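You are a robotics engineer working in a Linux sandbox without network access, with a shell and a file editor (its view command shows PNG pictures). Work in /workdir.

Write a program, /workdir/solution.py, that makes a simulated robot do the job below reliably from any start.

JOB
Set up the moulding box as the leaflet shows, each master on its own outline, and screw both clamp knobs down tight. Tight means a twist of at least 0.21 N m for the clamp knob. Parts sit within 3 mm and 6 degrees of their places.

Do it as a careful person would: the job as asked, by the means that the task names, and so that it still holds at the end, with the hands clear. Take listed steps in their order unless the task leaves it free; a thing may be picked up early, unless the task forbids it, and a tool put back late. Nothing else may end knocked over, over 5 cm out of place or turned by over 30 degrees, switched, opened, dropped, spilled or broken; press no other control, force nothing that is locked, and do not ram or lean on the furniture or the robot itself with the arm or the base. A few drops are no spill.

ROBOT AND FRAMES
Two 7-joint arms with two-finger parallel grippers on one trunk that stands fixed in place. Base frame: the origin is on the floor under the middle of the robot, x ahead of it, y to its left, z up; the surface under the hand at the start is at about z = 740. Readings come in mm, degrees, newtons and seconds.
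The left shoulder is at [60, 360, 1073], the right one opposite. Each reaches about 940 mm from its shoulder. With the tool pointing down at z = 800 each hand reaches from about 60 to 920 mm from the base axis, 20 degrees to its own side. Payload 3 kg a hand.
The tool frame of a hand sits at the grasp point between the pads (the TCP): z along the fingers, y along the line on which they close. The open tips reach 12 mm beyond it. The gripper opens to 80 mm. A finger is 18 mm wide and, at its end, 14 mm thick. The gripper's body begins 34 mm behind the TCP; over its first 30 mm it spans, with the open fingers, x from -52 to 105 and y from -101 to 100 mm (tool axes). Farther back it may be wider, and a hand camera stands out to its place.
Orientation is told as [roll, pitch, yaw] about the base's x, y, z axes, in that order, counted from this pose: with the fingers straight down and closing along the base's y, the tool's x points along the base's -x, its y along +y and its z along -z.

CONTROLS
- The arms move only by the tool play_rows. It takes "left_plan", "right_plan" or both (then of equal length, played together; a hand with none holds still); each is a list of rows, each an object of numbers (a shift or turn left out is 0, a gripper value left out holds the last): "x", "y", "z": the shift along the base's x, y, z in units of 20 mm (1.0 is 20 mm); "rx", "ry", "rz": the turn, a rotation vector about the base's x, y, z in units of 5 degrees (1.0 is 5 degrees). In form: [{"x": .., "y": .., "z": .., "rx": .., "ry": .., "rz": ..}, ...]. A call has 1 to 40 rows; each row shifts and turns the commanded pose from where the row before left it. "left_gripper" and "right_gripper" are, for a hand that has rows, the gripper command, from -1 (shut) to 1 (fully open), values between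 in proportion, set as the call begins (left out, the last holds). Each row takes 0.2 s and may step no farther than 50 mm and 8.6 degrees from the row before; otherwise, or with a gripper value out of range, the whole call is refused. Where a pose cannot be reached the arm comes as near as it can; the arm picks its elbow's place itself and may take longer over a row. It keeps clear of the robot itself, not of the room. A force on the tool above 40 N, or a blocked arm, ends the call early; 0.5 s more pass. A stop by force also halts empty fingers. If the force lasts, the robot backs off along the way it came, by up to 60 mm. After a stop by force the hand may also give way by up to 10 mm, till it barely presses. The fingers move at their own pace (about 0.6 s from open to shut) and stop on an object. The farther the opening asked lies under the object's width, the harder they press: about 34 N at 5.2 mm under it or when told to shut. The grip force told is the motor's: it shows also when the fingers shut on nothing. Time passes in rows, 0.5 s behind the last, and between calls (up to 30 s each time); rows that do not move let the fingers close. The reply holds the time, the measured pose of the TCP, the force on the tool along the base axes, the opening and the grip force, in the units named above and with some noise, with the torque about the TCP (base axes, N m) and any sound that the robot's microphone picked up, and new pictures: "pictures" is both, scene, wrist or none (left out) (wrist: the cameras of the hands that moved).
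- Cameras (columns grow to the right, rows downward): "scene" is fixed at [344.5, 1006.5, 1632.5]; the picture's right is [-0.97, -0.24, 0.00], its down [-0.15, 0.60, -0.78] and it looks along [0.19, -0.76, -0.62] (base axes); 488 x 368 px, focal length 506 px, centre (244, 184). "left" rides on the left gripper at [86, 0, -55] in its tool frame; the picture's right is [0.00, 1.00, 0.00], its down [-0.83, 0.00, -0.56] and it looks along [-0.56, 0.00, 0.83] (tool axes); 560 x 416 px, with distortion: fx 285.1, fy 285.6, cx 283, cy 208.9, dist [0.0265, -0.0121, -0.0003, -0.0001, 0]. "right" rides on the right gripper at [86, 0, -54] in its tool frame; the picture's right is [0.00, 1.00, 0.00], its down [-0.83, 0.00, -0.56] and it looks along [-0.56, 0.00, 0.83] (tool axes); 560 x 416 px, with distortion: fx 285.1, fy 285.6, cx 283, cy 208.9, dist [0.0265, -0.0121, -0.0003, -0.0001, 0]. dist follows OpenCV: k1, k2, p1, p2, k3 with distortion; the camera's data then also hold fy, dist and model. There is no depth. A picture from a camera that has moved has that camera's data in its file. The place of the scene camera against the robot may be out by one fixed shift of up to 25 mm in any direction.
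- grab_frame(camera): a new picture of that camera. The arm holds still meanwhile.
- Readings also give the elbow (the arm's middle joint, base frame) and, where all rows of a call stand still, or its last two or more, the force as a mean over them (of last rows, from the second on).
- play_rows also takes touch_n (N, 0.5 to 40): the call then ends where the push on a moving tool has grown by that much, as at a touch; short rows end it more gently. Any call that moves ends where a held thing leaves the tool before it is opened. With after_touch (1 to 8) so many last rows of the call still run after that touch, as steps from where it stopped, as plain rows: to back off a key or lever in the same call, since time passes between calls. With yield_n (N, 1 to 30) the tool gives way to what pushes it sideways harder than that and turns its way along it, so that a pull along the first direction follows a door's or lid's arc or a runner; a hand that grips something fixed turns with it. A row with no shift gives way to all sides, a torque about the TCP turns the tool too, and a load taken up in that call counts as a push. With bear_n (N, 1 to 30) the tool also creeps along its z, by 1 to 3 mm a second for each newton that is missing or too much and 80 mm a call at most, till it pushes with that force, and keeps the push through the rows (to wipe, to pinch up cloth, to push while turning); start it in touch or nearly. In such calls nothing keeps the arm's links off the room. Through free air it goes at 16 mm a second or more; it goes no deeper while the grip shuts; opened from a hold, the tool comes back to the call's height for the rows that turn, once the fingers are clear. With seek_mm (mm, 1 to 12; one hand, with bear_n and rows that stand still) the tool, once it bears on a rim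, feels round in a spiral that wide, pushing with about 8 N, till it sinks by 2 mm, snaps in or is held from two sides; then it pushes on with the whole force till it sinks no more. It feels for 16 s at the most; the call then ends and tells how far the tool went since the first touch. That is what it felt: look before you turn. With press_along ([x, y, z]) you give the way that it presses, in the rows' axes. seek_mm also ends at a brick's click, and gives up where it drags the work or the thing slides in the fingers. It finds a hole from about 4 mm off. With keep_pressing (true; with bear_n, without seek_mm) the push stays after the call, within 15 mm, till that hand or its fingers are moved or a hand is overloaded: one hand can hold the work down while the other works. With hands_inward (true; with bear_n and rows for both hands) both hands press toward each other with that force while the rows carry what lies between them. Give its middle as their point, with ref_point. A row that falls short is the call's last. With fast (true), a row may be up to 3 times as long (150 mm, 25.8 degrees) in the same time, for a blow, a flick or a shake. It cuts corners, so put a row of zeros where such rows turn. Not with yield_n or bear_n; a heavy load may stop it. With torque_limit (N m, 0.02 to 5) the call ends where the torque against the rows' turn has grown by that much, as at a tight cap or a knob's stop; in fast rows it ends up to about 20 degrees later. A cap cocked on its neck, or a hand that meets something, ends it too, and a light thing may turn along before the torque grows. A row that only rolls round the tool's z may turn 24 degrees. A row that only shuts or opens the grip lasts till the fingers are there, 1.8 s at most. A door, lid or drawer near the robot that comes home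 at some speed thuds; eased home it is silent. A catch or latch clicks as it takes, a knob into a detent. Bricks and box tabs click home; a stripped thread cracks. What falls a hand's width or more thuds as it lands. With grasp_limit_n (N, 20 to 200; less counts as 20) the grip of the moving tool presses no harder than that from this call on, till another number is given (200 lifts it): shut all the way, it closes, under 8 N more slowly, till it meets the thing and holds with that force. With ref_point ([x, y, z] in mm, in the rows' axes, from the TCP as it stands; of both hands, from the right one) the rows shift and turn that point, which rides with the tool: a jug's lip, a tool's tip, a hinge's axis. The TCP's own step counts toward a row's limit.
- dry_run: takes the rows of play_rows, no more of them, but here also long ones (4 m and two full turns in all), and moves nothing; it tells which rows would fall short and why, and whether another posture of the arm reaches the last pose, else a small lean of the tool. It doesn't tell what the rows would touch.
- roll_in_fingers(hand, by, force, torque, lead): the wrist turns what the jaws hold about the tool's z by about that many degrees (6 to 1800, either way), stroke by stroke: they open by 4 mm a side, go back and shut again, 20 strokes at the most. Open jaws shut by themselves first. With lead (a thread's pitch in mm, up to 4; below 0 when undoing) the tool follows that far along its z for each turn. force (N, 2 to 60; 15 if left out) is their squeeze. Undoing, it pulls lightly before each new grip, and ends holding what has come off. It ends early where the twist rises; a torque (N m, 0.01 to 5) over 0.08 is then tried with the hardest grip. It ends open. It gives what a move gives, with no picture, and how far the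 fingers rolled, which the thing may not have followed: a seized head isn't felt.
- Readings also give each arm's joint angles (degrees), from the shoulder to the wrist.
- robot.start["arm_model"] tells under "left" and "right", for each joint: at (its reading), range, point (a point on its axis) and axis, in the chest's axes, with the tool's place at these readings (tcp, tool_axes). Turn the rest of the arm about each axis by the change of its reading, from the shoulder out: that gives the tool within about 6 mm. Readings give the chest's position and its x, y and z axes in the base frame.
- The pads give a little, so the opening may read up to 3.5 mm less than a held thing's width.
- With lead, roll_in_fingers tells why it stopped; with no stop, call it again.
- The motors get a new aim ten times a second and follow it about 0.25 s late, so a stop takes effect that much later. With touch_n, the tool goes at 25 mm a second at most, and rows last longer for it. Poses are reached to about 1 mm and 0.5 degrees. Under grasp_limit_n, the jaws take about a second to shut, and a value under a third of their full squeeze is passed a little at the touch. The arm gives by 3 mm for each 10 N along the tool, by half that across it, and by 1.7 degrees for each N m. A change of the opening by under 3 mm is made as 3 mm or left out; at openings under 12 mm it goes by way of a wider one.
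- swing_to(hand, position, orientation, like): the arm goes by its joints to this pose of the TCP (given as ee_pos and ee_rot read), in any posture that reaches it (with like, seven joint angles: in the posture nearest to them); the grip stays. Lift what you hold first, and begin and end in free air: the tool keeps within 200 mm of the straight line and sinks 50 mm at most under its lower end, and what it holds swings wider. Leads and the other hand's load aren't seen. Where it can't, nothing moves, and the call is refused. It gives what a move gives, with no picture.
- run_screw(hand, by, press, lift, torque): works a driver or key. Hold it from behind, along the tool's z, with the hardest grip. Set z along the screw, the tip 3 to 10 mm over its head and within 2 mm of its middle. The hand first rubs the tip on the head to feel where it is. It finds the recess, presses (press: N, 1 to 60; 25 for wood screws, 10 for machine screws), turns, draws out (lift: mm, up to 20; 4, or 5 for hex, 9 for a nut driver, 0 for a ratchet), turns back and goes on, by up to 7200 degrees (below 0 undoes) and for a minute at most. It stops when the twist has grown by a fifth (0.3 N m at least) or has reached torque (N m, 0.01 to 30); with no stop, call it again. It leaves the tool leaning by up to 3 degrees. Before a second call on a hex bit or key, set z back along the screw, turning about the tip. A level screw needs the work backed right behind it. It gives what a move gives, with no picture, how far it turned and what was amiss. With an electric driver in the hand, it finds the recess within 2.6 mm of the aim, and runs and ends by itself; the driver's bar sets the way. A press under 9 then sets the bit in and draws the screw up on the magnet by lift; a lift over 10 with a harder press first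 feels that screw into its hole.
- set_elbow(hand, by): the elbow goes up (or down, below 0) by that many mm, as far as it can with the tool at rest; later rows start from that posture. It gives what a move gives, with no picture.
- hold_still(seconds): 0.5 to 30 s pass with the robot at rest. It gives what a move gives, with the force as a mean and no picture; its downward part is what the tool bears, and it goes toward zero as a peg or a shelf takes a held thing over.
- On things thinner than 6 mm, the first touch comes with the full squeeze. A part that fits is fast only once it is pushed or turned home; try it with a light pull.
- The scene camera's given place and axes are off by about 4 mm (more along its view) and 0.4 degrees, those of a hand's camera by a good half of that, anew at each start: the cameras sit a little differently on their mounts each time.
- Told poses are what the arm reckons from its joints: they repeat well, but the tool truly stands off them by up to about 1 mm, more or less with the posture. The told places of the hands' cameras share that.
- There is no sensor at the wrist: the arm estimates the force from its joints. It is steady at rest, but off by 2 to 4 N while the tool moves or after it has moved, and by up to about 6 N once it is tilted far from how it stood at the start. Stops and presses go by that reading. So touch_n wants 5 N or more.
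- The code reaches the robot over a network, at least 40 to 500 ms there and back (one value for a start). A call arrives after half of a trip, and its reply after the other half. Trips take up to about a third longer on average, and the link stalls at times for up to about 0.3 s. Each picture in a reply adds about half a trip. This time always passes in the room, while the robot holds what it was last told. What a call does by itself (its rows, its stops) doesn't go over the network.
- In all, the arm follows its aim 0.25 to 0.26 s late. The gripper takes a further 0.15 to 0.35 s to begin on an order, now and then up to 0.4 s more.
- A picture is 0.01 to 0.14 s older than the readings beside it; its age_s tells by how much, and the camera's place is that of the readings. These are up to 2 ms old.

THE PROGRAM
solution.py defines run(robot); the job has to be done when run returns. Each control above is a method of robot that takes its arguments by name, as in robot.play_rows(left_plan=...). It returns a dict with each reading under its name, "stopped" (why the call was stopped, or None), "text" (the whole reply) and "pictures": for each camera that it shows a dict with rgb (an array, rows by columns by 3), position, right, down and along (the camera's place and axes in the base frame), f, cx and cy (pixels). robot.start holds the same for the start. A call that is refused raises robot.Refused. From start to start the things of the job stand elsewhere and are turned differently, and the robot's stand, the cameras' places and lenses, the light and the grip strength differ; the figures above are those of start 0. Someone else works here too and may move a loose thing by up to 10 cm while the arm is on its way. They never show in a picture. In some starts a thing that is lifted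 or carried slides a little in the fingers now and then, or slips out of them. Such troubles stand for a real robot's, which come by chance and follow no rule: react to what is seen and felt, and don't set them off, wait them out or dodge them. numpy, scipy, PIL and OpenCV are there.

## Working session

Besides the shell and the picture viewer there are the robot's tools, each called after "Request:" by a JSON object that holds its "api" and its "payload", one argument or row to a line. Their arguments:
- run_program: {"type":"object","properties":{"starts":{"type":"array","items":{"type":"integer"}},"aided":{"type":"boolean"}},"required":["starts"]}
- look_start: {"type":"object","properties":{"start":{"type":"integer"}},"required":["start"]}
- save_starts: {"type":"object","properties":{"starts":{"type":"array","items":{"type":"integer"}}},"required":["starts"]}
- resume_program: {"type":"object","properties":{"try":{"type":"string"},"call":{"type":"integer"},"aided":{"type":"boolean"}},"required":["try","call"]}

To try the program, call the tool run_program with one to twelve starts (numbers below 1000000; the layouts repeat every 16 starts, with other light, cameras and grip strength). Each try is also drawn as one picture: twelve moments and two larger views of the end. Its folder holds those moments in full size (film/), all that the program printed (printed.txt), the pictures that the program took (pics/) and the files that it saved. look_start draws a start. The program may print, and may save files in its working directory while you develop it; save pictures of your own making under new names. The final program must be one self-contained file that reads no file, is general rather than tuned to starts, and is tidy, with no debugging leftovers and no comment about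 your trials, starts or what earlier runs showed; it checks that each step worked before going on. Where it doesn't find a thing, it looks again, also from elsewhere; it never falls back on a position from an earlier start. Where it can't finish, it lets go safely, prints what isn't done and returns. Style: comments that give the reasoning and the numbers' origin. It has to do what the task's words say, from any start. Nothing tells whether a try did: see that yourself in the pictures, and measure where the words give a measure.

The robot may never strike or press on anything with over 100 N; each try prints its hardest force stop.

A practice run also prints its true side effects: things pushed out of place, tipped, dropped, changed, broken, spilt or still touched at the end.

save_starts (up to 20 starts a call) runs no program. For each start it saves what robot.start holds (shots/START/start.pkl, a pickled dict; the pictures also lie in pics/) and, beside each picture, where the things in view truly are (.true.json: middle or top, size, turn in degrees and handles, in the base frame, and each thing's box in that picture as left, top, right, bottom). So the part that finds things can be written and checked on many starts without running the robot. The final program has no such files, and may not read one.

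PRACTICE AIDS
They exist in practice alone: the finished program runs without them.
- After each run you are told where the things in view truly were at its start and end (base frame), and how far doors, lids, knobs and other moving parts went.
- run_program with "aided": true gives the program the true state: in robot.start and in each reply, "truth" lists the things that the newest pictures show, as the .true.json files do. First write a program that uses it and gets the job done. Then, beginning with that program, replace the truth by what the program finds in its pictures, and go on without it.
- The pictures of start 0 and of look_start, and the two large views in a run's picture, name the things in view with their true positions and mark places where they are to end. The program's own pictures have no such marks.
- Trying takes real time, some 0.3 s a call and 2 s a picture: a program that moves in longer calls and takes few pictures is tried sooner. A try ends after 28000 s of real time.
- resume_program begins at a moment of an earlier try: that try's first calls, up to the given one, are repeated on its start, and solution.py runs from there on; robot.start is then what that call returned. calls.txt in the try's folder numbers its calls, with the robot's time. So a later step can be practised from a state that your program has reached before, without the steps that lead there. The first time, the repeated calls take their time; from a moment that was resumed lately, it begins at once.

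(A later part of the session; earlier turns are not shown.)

```bash
cd /workdir && cat src/c_vision.py
```

```text
# ---------------------------------------------------------------- seeing

# sharp: the share of the outline in view at which the picture has an edge.
# score: the same, counted only as far as the colours are right too.
# shown: how many pixels of the outline are in view.
Fit = namedtuple("Fit", "pose sharp score shown")
# How far a fit may shift a pose along x, y and z and turn it about them.
ON_A_FLAT = (20, 20, 0.01, 0.01, 0.01, 20)
ANY_WAY = (8, 8, 8, 12, 12, 12)


def finger_solids(opening):
    """The two fingers in the tool frame, a little larger than they are."""
    side = traced("0,-7.5 10,-24 10,-34 27,-34 27,-24 15,-7 15,12.5 0,12.5")
    return [np.array([np.c_[np.full(len(side), x), sign * (side[:, 0] + opening / 2),
                            side[:, 1]] for x in (-10.5, 10.5)]) for sign in (-1, 1)]


def sample(image, pixels):
    pixels = pixels.astype(np.float32)
    return cv2.remap(image, pixels[..., 0], pixels[..., 1], cv2.INTER_LINEAR)


def fill_solids(mask, projected, scale=1, corner=0):
    """Draw the silhouettes of solids, given as rings of pixels, into a mask."""
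    for rings in projected:
        rings = np.clip((rings - corner) * scale * 16, -1e6, 1e6).round().astype(np.int32)
        for ring in rings:
            cv2.fillPoly(mask, [ring], 1, shift=4)
        beside = np.roll(rings, -1, 1)
        sides = np.stack([rings[:-1], beside[:-1], beside[1:], rings[1:]], 2)
        for side in sides.reshape(-1, 4, 2):
            cv2.fillConvexPoly(mask, side, 1, shift=4)
    return mask


def colour_maps(image, table):
    """For each colour of the kit: how much each pixel is like it, from 0 to 1.

    Logarithms of colour ratios do not change with the shade, and taking them
    against the table's wood removes the cast of the light and of the camera.
    """
    log = np.log(cv2.GaussianBlur(image, (0, 0), 0.6) + 4)
    red, yellow, light = log[..., 0] - log[..., 1], log[..., 1] - log[..., 2], log.mean(2)
    wood = table & (red > 0.02) & (yellow > 0.08)
    if wood.mean() > 0.005:
        red, yellow, light = (v - np.median(v[wood]) for v in (red, yellow, light))
    else:  # no table in view: take the wood as it mostly looks
        red, yellow, light = red - 0.17, yellow - 0.33, light - 4.85
    # Wood, greys and ochre all lie on the line red = 0.45 * yellow.
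    scarlet = ramp(red - 0.45 * yellow, 0.1, 0.45)
    blue = ramp(-red - yellow, 0.8, 1.1)
    ochre = ramp(yellow, 0.06, 0.28) * (1 - scarlet)
    pale = ramp(-yellow, 0.06, 0.3) * (1 - scarlet)
    grey = pale * (1 - blue)
    # Black plastic that mirrors a lamp is nearly as light as the wood.
    dark = 0.55 * ramp(-light, -0.2, 0.05) + 0.45 * ramp(-light, 0.45, 0.85)
    return {"red": scarlet, "blue": blue, "ochre": ochre, "paper": pale,
            "white": grey * ramp(light, -0.65, 0.1),
            "black": np.maximum(grey * dark, (1 - blue) * (1 - scarlet) * ramp(-light, 0.85, 1.3)),
            "slate": np.maximum(pale, np.maximum(ochre, scarlet)),
            "paint": ramp(light, -0.6, 0.7),
            "wood": ramp(red + yellow, -0.42, -0.28) * ramp(light, -1.0, -0.6)}


class View:
    """One picture of a hand's camera, freed of distortion. things: what is known to be there."""

    def __init__(self, picture, camera, tool, opening, things):
        self.camera, self.tool = camera, tool
        self.focal = np.array([picture["f"], picture.get("fy", picture["f"])])
        self.centre = np.array([picture["cx"], picture["cy"]])
        matrix = np.diag([*self.focal, 1.0])
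        matrix[:2, 2] = self.centre
        self.size = picture["rgb"].shape[:2]
        maps = cv2.initUndistortRectifyMap(
            matrix, np.array(picture.get("dist", np.zeros(5)), float), None, matrix,
            self.size[::-1], cv2.CV_32FC1)
        self.image = np.clip(cv2.remap(picture["rgb"].astype(np.float32), *maps,
                                       cv2.INTER_CUBIC, borderMode=cv2.BORDER_REPLICATE), 0, 255)
        border = np.ones(self.size, np.uint8)
        border[2:-2, 2:-2] = 0
        self.blind = cv2.remap(border, *maps, cv2.INTER_NEAREST, borderValue=1)
        self.blind |= self.mask([moved(tool, rings) for rings in finger_solids(opening)], 3)
        # The table's top reaches at least this far, and is bare where nothing is known to stand.
        rows, columns = np.indices(self.size)
        rays = np.dstack([(np.dstack([columns, rows]) - self.centre) / self.focal,
                          np.ones(self.size)]) @ camera[:3, :3].T
        x, y, _ = (camera[:3, 3] + rays * (camera[2, 3] - TABLE)
                   / np.maximum(-rays[..., 2:], 1e-3)).transpose(2, 0, 1)
        table = (x > 400) & (x < 950) & (y > -450) & (y < 600) & (self.clear_of(things) > 0)
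        self.colours = colour_maps(self.image, table)

    def seen_from(self, camera):
        """The same picture, with its camera taken to be elsewhere."""
        view = copy.copy(self)
        view.camera = camera
        return view

    def pixels(self, points, camera=None):
        seen = moved(invert(self.camera if camera is None else camera), points)
        return seen[..., :2] / np.maximum(seen[..., 2:], 5) * self.focal + self.centre

    def mask(self, solids, margin=0):
        mask = fill_solids(np.zeros(self.size, np.uint8), map(self.pixels, solids))
        return cv2.dilate(mask, np.ones((2 * margin + 1,) * 2, np.uint8))

    def clear_of(self, things, above=0.0):
        """1 where the picture shows neither the fingers nor what these things have above a height.

        The camera looks down, so only what is higher than a thing can hide it.
        """
        solids = [np.maximum(rings, (-np.inf, -np.inf, above)) for thing in things
                  for rings in thing.solids if rings[..., 2].max() > above]
        return (1 - (self.blind | self.mask(solids, 2))).astype(np.float32)


def contour(view, shape, pose):
    """The shape's edge points that lie on its silhouette, and their outward normals."""
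    points, steps = shape.edges
    at = view.pixels(moved(pose, points))
    along = view.pixels(moved(pose, points + steps)) - at
    size = np.linalg.norm(along, axis=1) + 1e-9
    normal = along[:, ::-1] * (1, -1) / size[:, None]
    within = (at > 2).all(1) & (at < np.array(view.size[::-1]) - 3).all(1)
    if not within.any():
        return points[:0], normal[:0], size[:0]
    # Drawn four times finer, the silhouette tells an outer edge from one just inside it.
    corner = at[within].min(0) - 2
    width, height = ((at[within].max(0) + 2 - corner) * 4).astype(int) + 1
    mask = fill_solids(np.zeros((height, width), np.uint8),
                       [view.pixels(moved(pose, rings)) for rings in shape.solids], 4, corner)
    probes = (at[within] - corner + 0.4 * np.array([normal[within], -normal[within]])) * 4
    ahead, behind = mask[probes[..., 1].round().astype(int), probes[..., 0].round().astype(int)]
    sign = np.zeros(len(points))
    sign[within] = behind.astype(float) - ahead
    return points[sign != 0], (normal * sign[:, None])[sign != 0], size[sign != 0]


def mark_contour(view, points, steps, pose):
    """The same for outlines that are drawn on a shape."""
    along = view.pixels(moved(pose, points + steps)) - view.pixels(moved(pose, points))
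    size = np.linalg.norm(along, axis=1) + 1e-9
    return points, along[:, ::-1] * (-1, 1) / size[:, None], size


def hidden(view, points, things):
    """Which points lie behind one of these things, each taken as boxes 1 mm larger."""
    covered = np.zeros(len(points), bool)
    for thing in things:
        inward = invert(thing.pose)
        eye = moved(inward, view.camera[:3, 3])
        rays = moved(inward, points) - eye + 1e-9
        before = 1 - 3 / np.linalg.norm(rays, axis=1)  # what a point just touches hides nothing
        for box in thing.shape.boxes:
            crossings = (box + (-1, 1) - eye[:, None]) / rays[..., None]
            enter, leave = crossings.min(2).max(1), crossings.max(2).min(1)
            covered |= (enter < leave) & (leave > 0) & (enter < before)
    return covered


# For each point of a contour: the match in the picture, the pixels that the point stands
# for, how much of an edge is there, how far the colours agree, and the colour within.
Matches = namedtuple("Matches", "points normals targets sizes steps contrasts insides")


def match_edges(view, thing, among, reach):
    """Look across each visible edge of the model for the edge in the picture.

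    The sharpest step within reach pixels wins, counted the more as the
    shape's own colour lies inside of it and another colour outside.
    """
    shape, pose = thing.shape, thing.pose
    groups = [(*contour(view, shape, pose), shape.colour)]
    groups += [(*mark_contour(view, points, steps, pose), colour)
               for points, steps, colour in shape.marks]
    offsets = np.arange(-reach - 2, reach + 2.01, 0.5)
    clear = (1 - view.blind).astype(np.float32)
    found = [Matches(np.zeros((0, 3)), np.zeros((0, 2)), *np.zeros((5, 0)))]
    for points, normals, sizes, colour in groups:
        if len(points) == 0:
            continue
        at = view.pixels(moved(pose, points))
        lines = at[:, None] + offsets[:, None] * normals[:, None]
        free, rgb = sample(clear, lines), sample(view.image, lines)
        step = np.linalg.norm(rgb[:, 6:-2] - rgb[:, 2:-6], axis=2)
        if colour:
            like = sample(view.colours[colour], lines)
            inside, contrast = like[:, :-8], np.clip(like[:, :-8] - like[:, 8:], 0, 1)
        else:
            inside, contrast = np.ones(step.shape), np.full(step.shape, 0.15)
        merit = step * (0.08 + contrast) * free[:, :-8] * free[:, 8:]
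        merit *= np.exp(-0.5 * (offsets[4:-4] / reach) ** 2)
        rows, best = np.arange(len(at)), np.clip(merit.argmax(1), 1, step.shape[1] - 2)
        # The colour only picks the edge. Its place is the peak of the plain step.
        best += np.argmax([step[rows, best + i] for i in (-1, 0, 1)], 0) - 1
        best = np.clip(best, 1, step.shape[1] - 2)
        before, peak, after = (step[rows, best + i] for i in (-1, 0, 1))
        fraction = (before - after) / (2 * np.minimum(before - 2 * peak + after, -1e-3))
        offset = offsets[4:-4][best] + 0.5 * np.clip(fraction, -1, 1)
        middle = len(offsets) // 2
        keep = free[:, middle - 4:middle + 5].min(1) > 0.99
        keep[keep] = ~hidden(view, moved(pose, points[keep]), among)
        found.append(Matches(*(values[keep] for values in (
            points, normals, (at * normals).sum(1) + offset, sizes, ramp(peak, 4, 20),
            ramp(contrast[rows, best], -0.15, 0.35), inside[rows, best]))))
    return Matches(*map(np.concatenate, zip(*found)))


def match_model(view, model, pose, among, reach):
    """The same for several things that are fixed to each other, in their common frame."""
    things = [part.carried(pose) for part in model]
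    found = []
    for part, thing in zip(model, things):
        others = [other for other in things if other is not thing] + among
        matches = match_edges(view, thing, others, reach)
        found.append(matches._replace(points=moved(part.pose, matches.points)))
    return Matches(*map(np.concatenate, zip(*found)))


def misses(view, matches, pose, camera=None):
    """How many pixels each model edge lies off its match."""
    pixels = view.pixels(moved(pose, matches.points), camera)
    return (pixels * matches.normals).sum(1) - matches.targets


def align(views, model, among, arrange, spreads, reaches):
    """Robust least squares on the edges, for unknowns with the given prior spreads.

    arrange(unknowns, view) gives the model's pose and the camera's.
    """
    spreads = np.array(spreads, float)
    unknowns = np.zeros(len(spreads))
    for reach in reaches:
        matched = []
        for view in views:
            pose, camera = arrange(unknowns, view)
            matched.append((view, match_model(view.seen_from(camera), model, pose, among, reach)))

        def errors(values):
            return np.concatenate([misses(view, matches, *arrange(values, view))
                                   for view, matches in matched])

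        # Edge errors are about half a pixel, and alike over some 12 pixels of contour.
        trust = np.concatenate([m.sizes * m.steps * m.contrasts for _, m in matched]) / 12 / 0.25
        first = errors(unknowns)
        slopes = np.array([errors(unknowns + 0.01 * one) - first
                           for one in np.eye(len(spreads))]).T / 0.01
        step = np.zeros(len(spreads))
        for scale in (1.0, 0.6, 0.4, 0.3):
            weight = trust / (1 + ((first + slopes @ step) / (scale * reach)) ** 2) ** 2
            step = -np.linalg.solve(
                slopes.T @ (slopes * weight[:, None]) + np.diag(spreads ** -2),
                slopes.T @ (weight * first) + unknowns / spreads ** 2)
        unknowns = unknowns + step
    return unknowns


def judge(views, model, pose, among):
    """How well the pictures bear out a model's pose."""
    sharp = agreed = inside = 0.0
    shown = 20.0  # a scrap of contour proves little
    for view in views:
        matches = match_model(view, model, pose, among, 3)
        hits = matches.sizes * matches.steps * ramp(np.abs(misses(view, matches, pose)), 2.2, 0.8)
        sharp += hits.sum()
        agreed += hits @ matches.contrasts
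        inside += matches.sizes @ matches.insides
        shown += matches.sizes.sum()
    agreed *= ramp(inside / shown, 0.15, 0.55)
    return Fit(pose, sharp / shown, agreed / shown, shown)


def fit(views, thing, among, spreads=ON_A_FLAT, axes=np.eye(4), reaches=(6, 4, 3, 2, 2), riders=()):
    """Refine a thing's pose. The spreads say how far it may shift and turn in the given axes.

    among: what may hide it. riders: what is fixed to it, in its own frame.
    """
    model = [Thing(thing.shape, np.eye(4)), *riders]
    pivot = axes.copy()
    pivot[:3, 3] = thing.middle
    rest = invert(pivot) @ thing.pose
    unknowns = align(views, model, among,
                     lambda six, view: (pivot @ nudge(six) @ rest, view.camera), spreads, reaches)
    return judge(views, model, pivot @ nudge(unknowns) @ rest, among)


def best_of(fits, by="score"):
    return max(fits, key=lambda found: getattr(found, by), default=Fit(None, 0.0, 0.0, 0.0))


def right_side_up(views, thing):
    """From 1 down to 0.3, as the faces in view lack the underside's mark or have it wrongly."""
    shape, pose = thing.shape, thing.pose
    agreed, weight = 0.02, 0.02
    for view in views if shape.underside else ():
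        facing = unit(view.camera[:3, 3] - thing.middle) @ pose[:3, 2]
        spots = [view.pixels(moved(pose, points * (1, 1, 0) + (0, 0, shape.bounds[2, 1])
                                   if facing > 0 else points)) for points in shape.underside]
        within, around = (np.log(np.median(sample(view.image, at[None])[0], 0) + 8) for at in spots)
        marked = ramp(np.abs(within - around)[:2].max(), 0.15, 0.35)
        shown = ramp(abs(facing), 0.25, 0.6) * sample(view.clear_of([]), np.vstack(spots)[None]).min()
        agreed += shown * (1 - marked if facing > 0 else marked)
        weight += shown
    return 0.3 + 0.7 * agreed / weight


def grid_within(outline, cell):
    """The x and y of a grid over a convex outline, and 1 where it is within."""
    corner = outline.min(0)
    x, y = np.meshgrid(*map(np.arange, corner, outline.max(0), (cell, cell)))
    within = cv2.fillConvexPoly(np.zeros(x.shape, np.float32),
                                ((outline - corner) / cell).round().astype(np.int32), 1)
    return x, y, within


def find_table(views):
    """The outline of the table as far as the arms get: the rectangle that is mostly wood."""
    x, y, _ = grid_within(rectangle(300, 1020, -700, 720), 6)
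    total, weight = np.zeros((2, *x.shape), np.float32)
    for view in views:
        at = view.pixels(np.dstack([x, y, np.full(x.shape, TABLE)]))
        shown = sample(view.clear_of([]), at)
        total += shown * sample(view.colours["wood"], at)
        weight += shown
    wood = cv2.erode((total > 0.6 * np.maximum(weight, 0.5)).astype(np.uint8), np.ones((2, 2)))
    if wood.mean() < 0.15:
        raise Trouble("the table is not to be seen")
    patches = cv2.connectedComponents(wood, connectivity=4)[1]  # a gap parts it from the next table
    wood = patches == np.bincount(patches[wood > 0]).argmax()
    xs, ys = (values[counts > 0.3 * counts.max()]
              for values, counts in ((x[0], wood.sum(0)), (y[:, 0], wood.sum(1))))
    return rectangle(xs.min(), xs.max(), ys.min(), ys.max())


def footprint_peaks(views, clears, shape, region, cell, count):
    """Rough poses for a shape that stands upright on the table, at so many places.

    Only over its footprint has a thing its colour both when the picture is
    laid on the plane of its foot and when it is laid on that of its top. That
    map is correlated with the footprint, turned step by step.
    """
    solids = shape.solids
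    bottom, top = TABLE + solids[0][..., 2].min(), TABLE + solids[0][..., 2].max()
    x, y, within = grid_within(region, cell)
    total, weight = np.zeros((2, *x.shape), np.float32)
    for view, clear in zip(views, clears):
        levels = [view.pixels(np.dstack([x, y, np.full(x.shape, z)]))
                  for z in np.linspace(0.9 * bottom + 0.1 * top, top - 1, 3)]
        shown = np.min([sample(clear, at) for at in levels], 0)
        total += shown * np.min([sample(view.colours[shape.colour], at) for at in levels], 0)
        weight += shown
    evidence = within * total / np.maximum(weight, 0.5)
    half = int((shape.radius + 10) / cell) + 1
    steps = int(shape.symmetry / min(10, 280 / shape.radius))  # the ends move by 5 mm a step
    yaws = np.linspace(0, shape.symmetry, steps, endpoint=False)
    rim = cv2.getStructuringElement(cv2.MORPH_ELLIPSE, (2 * int(6 / cell) + 1,) * 2)
    scores = []
    for yaw in yaws:
        flat = [moved(turn(z=yaw), rings)[..., :2] / cell for rings in solids]
        foot = fill_solids(np.zeros((2 * half + 1,) * 2, np.uint8), flat, corner=-half)
        around = cv2.dilate(foot, rim) - foot
        kernel = (foot / foot.sum() - around / around.sum()).astype(np.float32)
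        scores.append(cv2.filter2D(evidence, -1, kernel, borderType=cv2.BORDER_CONSTANT))
    scores = np.array(scores)
    best = scores.max(0)
    places = np.argwhere((best == maximum_filter(best, 2 * int(12 / cell) + 1)) & (best > 0.06))
    poses, near = [], int(4 / cell) + 1
    for i, j in places[np.argsort(-best[tuple(places.T)])[:count]]:
        i, j = max(i - near, 0), max(j - near, 0)
        patch = scores[:, i:i + 2 * near + 1, j:j + 2 * near + 1]
        by_yaw = patch.max((1, 2))
        peaks = np.flatnonzero((by_yaw == maximum_filter(by_yaw, 3, mode="wrap"))
                               & (by_yaw > 0.7 * by_yaw.max()))
        for k in peaks[np.argsort(-by_yaw[peaks])[:4]]:
            at = tuple(np.add((i, j), np.unravel_index(patch[k].argmax(), patch[k].shape)))
            poses.append(shift(x[at], y[at], TABLE) @ turn(z=yaws[k]))
    return poses


def best_views(views, thing, among, count=3):
    """The few views that show a thing largest and most from above."""
    def worth(view):
        points = thing.corners
        ray = view.camera[:3, 3] - thing.middle
        shown = sample(view.clear_of([]), view.pixels(points)[None])[0] * ~hidden(view, points, among)
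        return shown.mean() ** 2 * ray[2] ** 2 / length(ray) ** 3

    worths = np.array(list(map(worth, views)))
    return [views[i] for i in np.argsort(-worths)[:count] if worths[i] >= 0.4 * worths.max()]


def colour_spots(views, clears, shape, region, count):
    """Points, best first, that have the shape's colour from whichever side they are seen."""
    cell = 4.0
    x, y, within = grid_within(region, cell)
    heights = TABLE + np.arange(5, 90, 8.0)
    grid = np.array([np.dstack([x, y, np.full(x.shape, z)]) for z in heights])
    total, weight = np.zeros((2, *grid.shape[:3]), np.float32)
    for view, clear in zip(views, clears):
        at = view.pixels(grid).reshape(-1, grid.shape[2], 2)
        shown = sample(clear, at).reshape(total.shape)
        total += shown * sample(view.colours[shape.colour], at).reshape(total.shape)
        weight += shown
    # What one view alone shows counts less, and things rather lie low than high.
    evidence = (total / (weight + 0.5)) ** 3 * np.linspace(1, 0.6, len(heights))[:, None, None]
    blur = min(shape.radius / 2, 25) / cell
    evidence = gaussian_filter(evidence * within, (0.7, blur, blur), mode="nearest")
    best = evidence.max(0)
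    places = np.argwhere((best == maximum_filter(best, int(shape.radius * 2 / cell)))
                         & (best > 0.01))
    return [grid[evidence[:, i, j].argmax(), i, j]
            for i, j in places[np.argsort(-best[tuple(places.T)])[:count]]]


def any_pose(views, clears, shape, spot, among):
    """The pose of a part that lies at this spot in whichever way.

    A random search finds poses whose silhouettes cover much of the part's
    colour and little else. The edges then decide between those and their
    half turns, which have much the same silhouettes.
    """
    rng = np.random.default_rng(0)
    hull = shape.corners - shape.middle
    gains = [cv2.resize((2 * view.colours[shape.colour] - 0.9) * clear, None, fx=0.5, fy=0.5,
                        interpolation=cv2.INTER_AREA)
             * length(view.camera[:3, 3] - spot) ** 2 for view, clear in zip(views, clears)]

    def rate(middles, turns):
        points = hull @ turns.as_matrix().transpose(0, 2, 1)
        middles[:, 2] = np.maximum(middles[:, 2], TABLE - points[..., 2].min(1))
        scores = np.zeros(len(middles))
        for view, gain in zip(views, gains):
            at = np.clip(view.pixels(points + middles[:, None]) / 2 - 0.25, -999, 999)
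            for i, outline in enumerate((at * 16).astype(np.int32)):
                mask = cv2.fillConvexPoly(np.zeros(gain.shape, np.uint8),
                                          cv2.convexHull(outline), 1, shift=4)
                scores[i] += cv2.mean(gain, mask)[0] * cv2.countNonZero(mask)
        return scores

    turns = Rotation.from_quat(rng.normal(size=(800, 4)))
    middles = spot + rng.normal(0, shape.radius / 8, (800, 3))
    climbed = []
    for first in np.argsort(-rate(middles, turns))[:12]:
        middle, rotation = middles[first], turns[first]
        for scale in np.geomspace(1, 0.06, 14):
            steps = scale * rng.normal(size=(20, 6)) * (rng.random((20, 6)) < 0.5)
            steps[0] = 0
            tried = middle + steps[:, :3] * (5 + shape.radius / 8)
            spun = rotation * Rotation.from_rotvec(steps[:, 3:] * 15 / np.sqrt((hull ** 2).max(0)))
            scores = rate(tried, spun)
            middle, rotation = tried[scores.argmax()], spun[scores.argmax()]
        climbed.append((scores.max(), shift(*middle) @ spin(rotation.as_rotvec(degrees=True))))
    starts = []
    for _, pose in sorted(climbed, key=lambda entry: -entry[0]):
        for half_turn in (np.eye(4), turn(x=180), turn(y=180), turn(z=180)):
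            start = pose @ half_turn @ shift(*-shape.middle)
            if not any(np.less(apart(start @ twin, other), (8, 12)).all()
                       for other in starts for twin in shape.twins):
                starts.append(start)
    fits = [fit(views, Thing(shape, start), among, ANY_WAY, reaches=(8, 5, 3))
            for start in starts[:20]]
    best = max(fits, key=lambda found: found.score * right_side_up(views, Thing(shape, found.pose)))
    return fit(views, Thing(shape, best.pose), among, ANY_WAY)


def find_leaflet(views, board):
    """The pose of the leaflet: paper above its lower edge and wood before it.

    It stands behind the board, which is as pale as paper and is left out.
    """
    across = np.linspace(-200, 200, 9)
    on_sheet = moved(turn(x=63), [(x, up, 0) for x in across for up in (6, 25, 90)])
    on_wood = [(x, y, 0) for x in across for y in (-7, -18)]
    on_wood += [(side * x, y, 0) for side in (-1, 1) for x in (220, 240) for y in (-7, 0, 5)]
    x, y = np.meshgrid(np.arange(700, 1100, 5.0), np.arange(-400, 500, 10.0))
    clears = [view.clear_of([board]) for view in views]
    guesses = []
    for yaw in range(-120, -59, 3):  # it faces the robot
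        feet = np.c_[x.ravel(), y.ravel(), np.full(x.size, TABLE)]
        feet = feet[moved(turn(z=-yaw), feet - board.middle)[:, 1] > 60]
        paper = []
        for points in (on_sheet, on_wood):
            total, weight = np.zeros((2, len(feet), len(points)), np.float32)
            for view, clear in zip(views, clears):
                at = view.pixels(feet[:, None] + moved(turn(z=yaw), points))
                shown = sample(clear, at)
                total += shown * sample(view.colours["paper"], at)
                weight += shown
            paper.append(((total + 0.05) / (weight + 0.1)).mean(1))
        score = paper[0] - paper[1]
        guesses.append((score.max(), shift(*feet[score.argmax()]) @ turn(z=yaw)))
    guesses.sort(key=lambda guess: -guess[0])
    return best_of(fit(views, Thing(LEAFLET, pose), [board], reaches=(10, 6, 4, 3))
                   for _, pose in guesses[:4]).pose
```

```bash
cd /workdir && cat src/d_arm.py src/e_planning.py
```

```text
# ---------------------------------------------------------------- the arms

DOWN = np.diag([-1.0, 1.0, -1.0, 1.0])  # the tool's axes at roll, pitch and yaw 0
Posture = namedtuple("Posture", "wrist slack swivel bend twist")


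def split_turn(pose):
    """A tool's orientation as a yaw, and a lean (rotation vector) that comes before it."""
    _, _, z, w = Rotation.from_matrix((pose @ DOWN)[:3, :3]).as_quat()
    yaw = np.degrees(2 * np.arctan2(z, w))
    return yaw, turn_between(DOWN, turn(z=-yaw) @ pose)


def tool_pose(position, yaw, lean=(0, 0, 0)):
    return shift(*position) @ turn(z=yaw) @ spin(lean) @ DOWN


def camera_pose(picture):
    left, _, right = np.linalg.svd(np.c_[picture["right"], picture["down"], picture["along"]])
    pose = shift(*picture["position"])
    pose[:3, :3] = left @ right
    return pose


class Load(Thing):
    """A part in the tool frame. taken: how it lay there when the fingers shut."""

    def __init__(self, shape, pose):
        super().__init__(shape, pose)
        self.taken = pose


class Link:
    """The robot, with its newest readings."""

    def __init__(self, robot):
        self.robot, self.readings = robot, dict(robot.start)

    def call(self, control, **arguments):
        try:
            reply = getattr(self.robot, control)(**arguments)
        except self.robot.Refused as refusal:
            raise Trouble(f"{control} was refused: {refusal}") from refusal
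        self.readings.update(reply)
        return reply


class Arm:
    """One arm with its gripper and its camera."""

    # From robot.start["arm_model"]: the lengths from shoulder to elbow to wrist,
    # the kink of the forearm's axis, and the wrist's place against the TCP.
    UPPER, LOWER, KINK = 326.6, 392.8, np.radians(12.1)
    WRIST_BACK, WRIST_OUT = 207.0, 88.0

    def __init__(self, link, hand):
        self.link, self.hand = link, hand
        self.side = 1 if hand == "left" else -1
        start = link.robot.start
        self.shoulder = np.add(start["arm_model"][hand]["point"][0], start["chest position"])
        self.mount = invert(self.pose) @ camera_pose(start["pictures"][hand])
        self.fix = np.eye(4)  # the camera's true place against its told one
        self.load = None  # what the fingers hold
        self.shunned = []  # poses at which something went wrong
        # Out to its own side, clear of the work and of the other arm.
        self.home = tool_pose((380, 600 * self.side, TABLE + 290), 0)

    def reading(self, name):
        return self.link.readings[f"{self.hand}_{name}"]

    @property
    def pose(self):
        return shift(*self.reading("ee_pos")) @ turn(*self.reading("ee_rot")) @ DOWN

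    @property
    def opening(self):
        return self.reading("width")

    def view(self, things):
        """A new picture of these known things, and of what else is there."""
        picture = self.link.call("grab_frame", camera=self.hand)["pictures"][self.hand]
        told = camera_pose(picture)
        tool = told @ invert(self.mount)
        load = [self.load.carried(tool)] if self.load else []
        return View(picture, told @ self.fix, tool, self.opening, things + load)

    def posture(self, pose):
        """The arm at this pose with its elbow up.

        slack: how much farther it could stretch. bend: the angle between
        forearm and tool. swivel and twist: the angles of the joints before and
        after that, from the middle of their ranges of +-164 degrees. The wrist
        lies in the plane of forearm and tool, which depends on the wrist in
        turn: a few rounds settle that.
        """
        axis = pose[:3, 2]
        hub = pose[:3, 3] - self.WRIST_BACK * axis
        forearm, outward = unit(hub - self.shoulder), np.zeros(3)
        for _ in range(4):
            outward = unit(0.2 * outward + forearm - axis * (forearm @ axis))
            wrist = hub - self.WRIST_OUT * outward
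            way = wrist - self.shoulder
            span = length(way)
            cosine = (span ** 2 + self.LOWER ** 2 - self.UPPER ** 2) / (2 * span * self.LOWER)
            rise = np.arcsin(way[2] / span) - np.arccos(min(cosine, 1)) - self.KINK
            forearm = unit(way * (1, 1, 0)) * np.cos(rise) + (0, 0, np.sin(rise))
        bend = np.degrees(np.arctan2(forearm @ outward, forearm @ axis))
        roll = np.degrees(np.arctan2(-outward @ pose[:3, 1], -outward @ pose[:3, 0]))
        swivel = np.degrees(np.arccos(unit(np.cross(forearm, axis)) @ unit(np.cross(UP, forearm))))
        return Posture(wrist, self.UPPER + self.LOWER - span, swivel, bend,
                       wrap(roll + 45 * self.side))

    def reaches(self, pose):
        """Within the arm's length and its joints' ranges, and with the wrist off the trunk."""
        wrist, slack, swivel, bend, twist = self.posture(pose)
        return 1 < slack < 470 and swivel < 110 and bend > 12 and abs(twist) < 152 and wrist[0] > 230

    def bearing(self, point):
        """The direction from the shoulder to a point."""
        return np.degrees(np.arctan2(point[1] - self.shoulder[1], point[0] - self.shoulder[0]))

    def yaw(self, pose):
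        """The tool's yaw, counted so that a change of it never passes the joint's stop."""
        rough = self.posture(pose).twist + self.bearing(pose[:3, 3]) - 45 * self.side
        return rough + wrap(split_turn(pose)[0] - rough)

    def line(self, start, goal, step):
        """Poses along the straight way, at most a step and 8 degrees apart."""
        ends = [np.r_[pose[:3, 3], self.yaw(pose), split_turn(pose)[1]] for pose in (start, goal)]
        change = ends[1] - ends[0]
        count = max(1, length(change[:3]) / step, (abs(change[3]) + length(change[4:])) / 8)
        return [tool_pose(at[:3], at[3], at[4:])
                for at in np.linspace(*ends, int(np.ceil(count)) + 1)[1:]]

    def play(self, rows, **options):
        reply = self.link.call("play_rows", **{f"{self.hand}_plan": rows}, **options)
        if self.load and ("left the tool" in (reply["stopped"] or "") or self.opening < 4):
            raise Dropped(self)
        return reply

    def move(self, *corners, step=40, **options):
        """Go straight from corner to corner. Tells whether the last one was come to.

        The rows start from the measured pose, so the small lag that the arm
        rests with drops out of a move that goes on in the same direction.
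        """
        poses = [self.pose]
        for corner in corners:
            if len(poses) > 1:  # the arm lags: a row at rest keeps it from cutting the corner
                poses.append(poses[-1])
            poses += self.line(poses[-1], corner, step)
        rows = [dict(zip(("x", "y", "z", "rx", "ry", "rz"), map(float, np.r_[
            (b[:3, 3] - a[:3, 3]) / 20, turn_between(a, b) / 5])))
            for a, b in zip(poses, poses[1:])]
        stopped = any(self.play(rows[first:first + 40], **options)["stopped"]
                      for first in range(0, len(rows), 40))
        return not stopped and max(apart(self.pose, poses[-1])) < 5

    def rise(self, height, step=12):
        return self.move(shift(z=height) @ self.pose, step=step)

    def feel(self, goal):
        """Go slowly toward a pose till something is touched. Tells how far short it stopped."""
        self.move(goal, step=2, touch_n=8)  # 8 N: twice the error of the force in motion
        return length(self.pose[:3, 3] - goal[:3, 3])

    def rub(self, way):
        """Press the load down with 10 N while it goes this way, or else round in a spiral."""
        if length(way):
            rows = [dict(zip("xyz", map(float, way / 8 / 20)))] * 8 + [{}] * 4
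            self.play(rows, bear_n=10, press_along=[0, 0, -1])
        else:
            self.play([{}] * 5, bear_n=10, press_along=[0, 0, -1], seek_mm=4)

    def grip(self, opening):
        """Open the fingers to so many mm; 0 shuts them with full force."""
        self.play([{}], **{f"{self.hand}_gripper": float(np.clip(opening / 40 - 1, -1, 1))})

    def raise_elbow(self):
        """The elbow drifts sideways as the arm works; posture() needs it at the top."""
        joints = self.reading("joint angles")
        if abs(joints[2]) > 15 and abs(joints[1]) > 15:
            self.link.call("set_elbow", hand=self.hand, by=300)


class Dropped(Trouble):
    """What a hand held has slipped out of it."""

    def __init__(self, arm):
        super().__init__(f"the {arm.load.shape.name} slipped out of the fingers")
        self.thing, arm.load = arm.load.carried(arm.pose), None
# ---------------------------------------------------------------- planning

Grasp = namedtuple("Grasp", "pose width cost")  # the TCP's pose in the part's frame
Plan = namedtuple("Plan", "cost arm grasp goal")  # goal: the pose in which the part is left
HOVER = 55.0  # from this high over a grasp, the camera has the part in mid-picture
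WIDER_TO_TAKE, WIDER_TO_LEAVE = 12.0, 7.0
# Turns at which flat pads meet a master's outline squarely from both sides, best first.
FIRM_TURNS = {FROG: (0, 140, 45, 90, 20, 160), HEART: (30, 145, 90, 10),
              BUTTERFLY: (0, 55, 125, 85)}
HANDY = np.array([540.0, 0.0])  # both arms reach this place on the table with ease


def cost_of(plan):
    return plan.cost if plan else np.inf


def hand_boxes(opening):
    """The hand as boxes (x0, x1, y0, y1, z0, z1) in the tool frame, from pictures of it."""
    boxes = [(-23, 23, -102, 102, -45, -34), (-30, 30, -103, 103, -112, -45),  # body
             (-53, -28, -20, 20, -83, -43), (28, 80, -7, 7, -100, -68),  # plug, camera's stalk
             (75, 108, -20, 20, -85, -47), (100, 117, -20, 20, -80, -56),  # camera
             (-48, 48, -103, 98, -155, -112), (-55, 55, -55, 55, -290, -155)]  # wrist
    for inner, outer, z0, z1 in ((0, 14, -7, 12), (2, 21, -17, -7), (8, 27, -34, -17)):
        boxes += [(-10, 10, opening / 2 + inner, opening / 2 + outer, z0, z1),
                  (-10, 10, -opening / 2 - outer, -opening / 2 - inner, z0, z1)]
    return np.array(boxes, float).reshape(-1, 3, 2)


def box_distance(points, boxes):
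    """The least distance from any of the points to any of the boxes."""
    if len(points) == 0:
        return np.inf
    outside = np.maximum(boxes[:, None, :, 0] - points, points - boxes[:, None, :, 1])
    return float(np.sqrt((np.maximum(outside, 0) ** 2).sum(2).min()))


def lowest(pose, opening, load=None):
    """The height of the lowest point of the hand and of its load."""
    height = pose[2, 3] + (hand_boxes(opening) * pose[2, :3, None]).min(2).sum(1).min()
    return min(height, load.carried(pose).corners[:, 2].min()) if load else height


def sag(shape):
    """How far a slide in the fingers, of some 4 mm and 8 degrees, lowers a part's far end."""
    return 4 + 0.14 * shape.radius


def on_table(shape, pose):
    """The pose raised or lowered so that the shape touches the table."""
    return shift(z=TABLE - moved(pose, shape.corners)[:, 2].min()) @ pose


def upright(pose):
    """The pose set flat on the table."""
    return shift(*pose[:2, 3], TABLE) @ turn(z=heading(pose))


def at_rest(shape, pose):
    """The nearest pose in which the shape lies on a face, or on its rim, on the bare table."""
    up = pose[2, :3]
    if shape in WALLS or shape is STRAP or abs(up[2]) > 0.7:
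        up = np.sign(up) * (np.arange(3) == np.abs(up).argmax())
    else:
        up = unit(up * (1, 1, 0))
    return on_table(shape, about(moved(pose, shape.middle), upended(pose[:3, :3] @ up)) @ pose)


def stands(thing):
    """Whether a part is upright on the table, which tells its height exactly."""
    return np.allclose(thing.pose, upright(thing.pose), atol=0.05)


class Room:
    """The things that the hand has to keep clear of, as a cloud of points."""

    def __init__(self, things):
        self.points = np.vstack([np.zeros((0, 3))]
                                + [moved(thing.pose, thing.shape.skin) for thing in things])

    def gap_to(self, thing):
        return box_distance(moved(invert(thing.pose), self.points), thing.shape.bounds[None])

    def clearance(self, arm, pose, opening, load=None):
        """The gap between these things and the hand with its load, up to 30 mm."""
        points = self.points[self.points[:, 2] > lowest(pose, opening, load) - 30]
        points = points[np.abs(points[:, :2] - pose[:2, 3]).max(1) < 380]
        local, boxes = moved(invert(pose), points), hand_boxes(opening)
        near = ((local > boxes[..., 0].min(0) - 30) & (local < boxes[..., 1].max(0) + 30)).all(1)
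        gap = min(30, box_distance(local[near], boxes))
        if len(points):  # the wrist's housing is a ball of some 65 mm
            gap = min(gap, np.linalg.norm(points - arm.posture(pose).wrist, axis=1).min() - 65)
        if load:
            gap = min(gap, box_distance(moved(invert(load.pose), local), load.shape.bounds[None]))
        return gap

    def access(self, arm, pose, opening):
        """What it costs to come straight down to a pose and to leave it; inf if it can't be."""
        column = [shift(z=height) @ pose for height in (0, 20, HOVER, 90)]
        if lowest(pose, opening) < TABLE + 1 or not all(map(arm.reaches, column[::3])):
            return np.inf
        gaps = []
        for at in column:
            gaps.append(self.clearance(arm, at, opening))
            if gaps[-1] < 1.2:
                return np.inf
        posture = arm.posture(pose)
        across = ramp(-arm.side * arm.bearing(pose[:3, 3]), 30, 60)  # over to the other side
        failures = sum(np.less(apart(pose, other), (70, 8)).all() for other in arm.shunned)
        return (10 / min(gaps) + 4 * ramp(gaps[-1], 20, 5) + 40 / posture.slack
                + (posture.twist / 130) ** 4 + 2 * across + 6 * failures)

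    def route(self, arm, goal):
        """Corners of a free way to the goal: up, across and down.

        It runs as low as it safely can, but always higher than a standing
        wall, as loose things may have been moved. Where the leaflet is in the
        way, it draws back toward the shoulder first.
        """
        def drawn_back(pose, by):
            inward = (arm.shoulder - pose[:3, 3]) * (1, 1, 0)
            return shift(*inward * min(by / length(inward), 0.35)) @ pose

        ends = (arm.pose, goal)
        hand = (arm.opening, arm.load and arm.load.carried(shift(z=sag(arm.load.shape) - 5)))
        if length((goal - arm.pose)[:2, 3]) < 8 and apart(*ends)[1] < 8:  # just up or down
            return [goal]
        needed = min(10, *(self.clearance(arm, shift(z=HOVER) @ end, *hand) - 1 for end in ends))
        for back, level in itertools.product((0, 70, 150, 240), (56, 76, 96, 120, 170, 240)):
            high = [shift(z=max(0, TABLE + level - lowest(end, *hand))) @ end for end in ends]
            across = [high[0], *(drawn_back(at, back) for at in high if back), high[1]]
            way = itertools.chain(*(arm.line(a, b, 15) for a, b in zip(across, across[1:])))
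            if all(arm.posture(at).slack > 0.5 and lowest(at, *hand) > TABLE + 50
                   and self.clearance(arm, at, *hand) > needed for at in way):
                corners = [*across, goal]
                return [b for a, b in zip([ends[0]] + corners, corners)
                        if not np.allclose(a, b)] or [goal]
        raise Trouble("there is no free way for the hand")


def pinch(shape, frame):
    """A frame moved midway between pads that close along its y, and their distance then."""
    points = moved(invert(frame), shape.edges[0])
    touched = points[np.abs(points[:, 0]) < 9, 1]
    width = 32.0 if shape is KNOB else np.ptp(touched)  # pads meet the knob's lobes
    return frame @ shift(y=(touched.min() + touched.max()) / 2), width


def seating_grasps(shape):
    """The grasps from above with which a part can be put in its seat."""
    # Each spot: the part's turn under the hand, x along the pads, the TCP's height, a cost.
    leans = (0, 10, -10, 20, -20, 30, -30)
    if shape is LONG_WALL:
        # Taken off its middle, the notch that is nearer to the camera is in the picture.
        spots = [(yaw, x, 36, cost) for yaw in (0, 180)
                 for x, cost in ((-25, 0), (-45, 2), (25, 3), (-65, 5))]
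    elif shape is END_WALL:
        # Off its middle and high up, or the hand would meet the stud beside it.
        spots = [(yaw, x, z, abs(x) / 50 + z / 10 - 4)
                 for yaw in (0, 180) for x in (0, -20, 20) for z in (40, 43)]
    elif shape is STRAP:
        spots = [(yaw, x * sign, 0, cost) for yaw, sign in ((0, 1), (180, -1))
                 for x, cost in ((2, 0), (-8, 1), (16, 2))]
    elif shape is KNOB:
        # It is turned about the tool's axis, so the hand leans no more than the pads give.
        spots, leans = [(yaw, 0, 15, 0) for yaw in range(0, 360, 60)], (0, 3, -3)
    else:
        spots = [(yaw + half, 0, 14, rank / 2) for half in (0, 180)
                 for rank, yaw in enumerate(FIRM_TURNS[shape])]
    found = []
    for yaw, x, z, cost in spots:
        frame, width = pinch(shape, turn(z=yaw) @ shift(x))
        for lean in leans:
            # The lowest corner of the pads stays 1.6 mm over the part's underside.
            z_tips = 1.6 + 12 * np.cos(np.radians(lean)) + 10 * np.sin(np.radians(abs(lean)))
            pose = frame @ shift(z=max(z, z_tips)) @ turn(y=lean) @ DOWN
            found.append(Grasp(pose, width, cost + abs(lean) / 5 + (shape is KNOB) * abs(lean)))
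    return found


def ways_to_seat(room, arms, shape, pose, wider=WIDER_TO_LEAVE):
    """The hands and grasps with which a part can be left at this pose, cheapest first."""
    ways = [Plan(grasp.cost + room.access(arm, pose @ twin @ grasp.pose, grasp.width + wider),
                 arm, grasp, pose @ twin)
            for grasp in seating_grasps(shape) for arm in arms for twin in shape.twins]
    return sorted((way for way in ways if way.cost < np.inf), key=cost_of)


def seating_plan(room, thing, ways):
    """The best of these ways, given that the part has to be taken where it is. Or None."""
    best = None
    for way in ways if tilt(thing.pose) < 25 else ():
        if way.cost + 1 >= cost_of(best):
            break
        cost = way.cost + room.access(way.arm, thing.pose @ way.grasp.pose,
                                      way.grasp.width + WIDER_TO_TAKE)
        if cost < cost_of(best):
            best = way._replace(cost=cost)
    return best


def pinches(thing):
    """Frames on a part for the middle between the pads, with y as the closing line."""
    shape = thing.shape
    if shape in WALLS:
        out = 70 if shape is LONG_WALL else 22  # as near to an end as the notch allows
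        frames = [shift(x, 0, z) for x in (0, -out, out) for z in (10, 36)]
        frames += [shift(x, y, 0) @ turn(x=90) for x in (-out, out) for y in (-3, 3)]
    elif shape is STRAP:
        frames = [shift(x, 0, z) for x in (2, -10, 20) for z in (2, 8)]
        frames += [shift(0, y, z) @ turn(z=90) for y in (-4, 4) for z in (2, 8)]
    else:
        yaws = FIRM_TURNS.get(shape, range(0, 180, 15))
        if 30 < tilt(thing.pose) < 150:  # on its edge, just one line across it is level
            yaws = [np.degrees(np.arctan2(thing.pose[2, 1], thing.pose[2, 0]))]
        frames = [turn(z=yaw) @ shift(z=z) for yaw in yaws
                  for z in ((8, 13) if shape is KNOB else (4, 8, 12))]
    return [pinch(shape, frame) for frame in frames]


def next_rests(thing, frame):
    """How a part, pinched in this frame, can be stood: (its direction that is up, a cost).

    The hand can turn a part by a quarter turn at most, about the closing line.
    So a part that is upside down first goes on its edge, and a wall that lies
    flat, which the pads can take only by its edges, first goes on its end.
    """
    shape, closing = thing.shape, frame[:3, 1]
    if abs(closing[2]) < 0.5 and tilt(thing.pose) < 115:
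        # A low part that is let go at a slant just falls flat.
        slants = (0,) if shape in WALLS else (0, -10, 10, -20, 20, -30, 30)
        return [(moved(spin(slant * closing), UP), abs(slant) / 6) for slant in slants]
    slants = (0,) if shape in WALLS else (0, -4, 4, -8, 8)
    return [(moved(spin(slant * closing), side * frame[:3, 0]), 8 + abs(slant) / 2)
            for side in (-1, 1) for slant in slants]


def turning_grasps(thing, as_it_lies=False):
    """Grasps with which a part can be brought nearer to upright: (grasp, what is then up)."""
    found, now_up = [], thing.pose[2, :3]
    same = [(at_rest(thing.shape, thing.pose)[2, :3], 0)]
    for frame, width in pinches(thing):
        closing, anchor = frame[:3, 1], frame[:3, 3]
        if abs(closing @ now_up) > 0.6:
            continue
        opening = width + WIDER_TO_TAKE
        level = unit(np.cross(closing, now_up))
        for (up, cost), side, lean, depth in itertools.product(
                same if as_it_lies else next_rests(thing, frame),
                (-1, 1), range(-40, 60, 5), (2.5, 9)):
            pose = np.eye(4)
            pose[:3, :3] = np.c_[side * level, side * closing, np.cross(level, closing)]
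            pose = pose @ turn(y=lean) @ DOWN
            lean_then = np.degrees(np.arccos(np.clip(-pose[:3, 2] @ up, -1, 1)))
            no_gain = up[2] < 0.8 and up @ now_up > 0.9
            if lean_then > 60 or (no_gain and not as_it_lies):
                continue
            # Start with the anchor well on the pads, then keep the hand off the table.
            pose[:3, 3] = anchor - depth * pose[:3, 2]
            rest = on_table(thing.shape, upended(up))
            for stand, margin in ((thing.pose, 1.6), (rest, 2.6)):
                pose[:3, 3] += stand[2, :3] * max(0, TABLE + margin - lowest(stand @ pose, opening))
            x, _, z = moved(invert(pose), anchor)
            if (abs(x) < 7.5 and z < 10 and box_distance(
                    moved(invert(pose), thing.shape.skin), hand_boxes(opening + 8)) > 2):
                cost += (abs(lean) + lean_then) / 20 + (x ** 2 + (z - 2.5) ** 2) / 25
                found.append((Grasp(pose, width, cost + length(anchor - thing.shape.middle) / 20), up))
    return sorted(found, key=lambda entry: entry[0].cost)


def from_edge(table, points):
    """How far within the table's outline the outermost of these points is."""
    points = np.atleast_2d(points)[:, :2]
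    return min((points - table.min(0)).min(), (table.max(0) - points).min())


def free_spots(room, table, around):
    """Places on the table, with a cost: those around a point and with room are cheap."""
    spots = []
    for spot in itertools.product(*map(np.arange, table.min(0), table.max(0), (30, 30))):
        free = min(np.linalg.norm(room.points[:, :2] - spot, axis=1).min(), from_edge(table, spot))
        if free > 40:
            spots.append((length(spot - around[:2]) / 70 + 400 / min(free, 130), spot))
    return sorted(spots, key=lambda entry: entry[0])


def resting_plan(room, table, arm, thing, grasp, up, around, cost_after=lambda goal: 0):
    """Where on the table this arm can best stand a part that it holds so, with `up` up."""
    shape = thing.shape
    rest = on_table(shape, upended(up))
    # Where the finger tips stand out under the part, it is let go that much higher.
    lift = max(0, TABLE + 1.5 - lowest(rest @ grasp.pose, grasp.width + WIDER_TO_TAKE))
    rest = shift(*-moved(rest, shape.middle)[:2], lift) @ rest
    plans = []
    for spot_cost, spot in free_spots(room, table, around)[:150]:
        stood = [Thing(shape, shift(*spot) @ turn(z=yaw) @ rest) for yaw in range(0, 360, 30)]
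        here = [Plan(spot_cost + apart(one.pose, thing.pose)[1] / 120
                     + room.access(arm, one.pose @ grasp.pose, grasp.width + WIDER_TO_TAKE),
                     arm, grasp, one.pose)
                for one in stood if from_edge(table, one.corners) > 30 and room.gap_to(one) > 22]
        plans += sorted((plan for plan in here if plan.cost < np.inf), key=cost_of)[:4]
        if len(plans) >= 100:
            break
    # Working out what comes after is slow, so only the likeliest are followed up.
    best = None
    for rank, plan in enumerate(sorted(plans, key=cost_of)[:40]):
        if best and (rank >= 12 or plan.cost + 4 >= best.cost):
            break
        cost = plan.cost + cost_after(plan.goal)
        if cost < cost_of(best):
            best = plan._replace(cost=cost)
    return best


def turning_plan(room, arms, thing, table, ways):
    """The best way to stand a part elsewhere, more upright, so that the work can go on.

    Where there is no room to turn it, it is first carried into the open as it lies.
    """
    def takes(part, count, as_it_lies=False):
        found = []
        for grasp, up in turning_grasps(part, as_it_lies):
            if len(found) == count and grasp.cost + 1 >= found[-1][0]:
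                break
            found += [(grasp.cost + room.access(arm, part.pose @ grasp.pose,
                                                grasp.width + WIDER_TO_TAKE), arm, grasp, up)
                      for arm in arms]
            found = sorted((one for one in found if one[0] < np.inf), key=lambda one: one[0])[:count]
        return found

    def cost_after(goal):
        if tilt(goal) < 45:
            return cost_of(seating_plan(room, Thing(thing.shape, upright(goal)), ways))
        return min((one[0] for one in takes(Thing(thing.shape, goal), 1)), default=np.inf)

    for as_it_lies in (False, True) if ways else ():
        for cost, arm, grasp, up in takes(thing, 5, as_it_lies):
            plan = resting_plan(room, table, arm, thing, grasp, up, HANDY, cost_after)
            if plan:
                return plan._replace(cost=cost + plan.cost)
    return None
```

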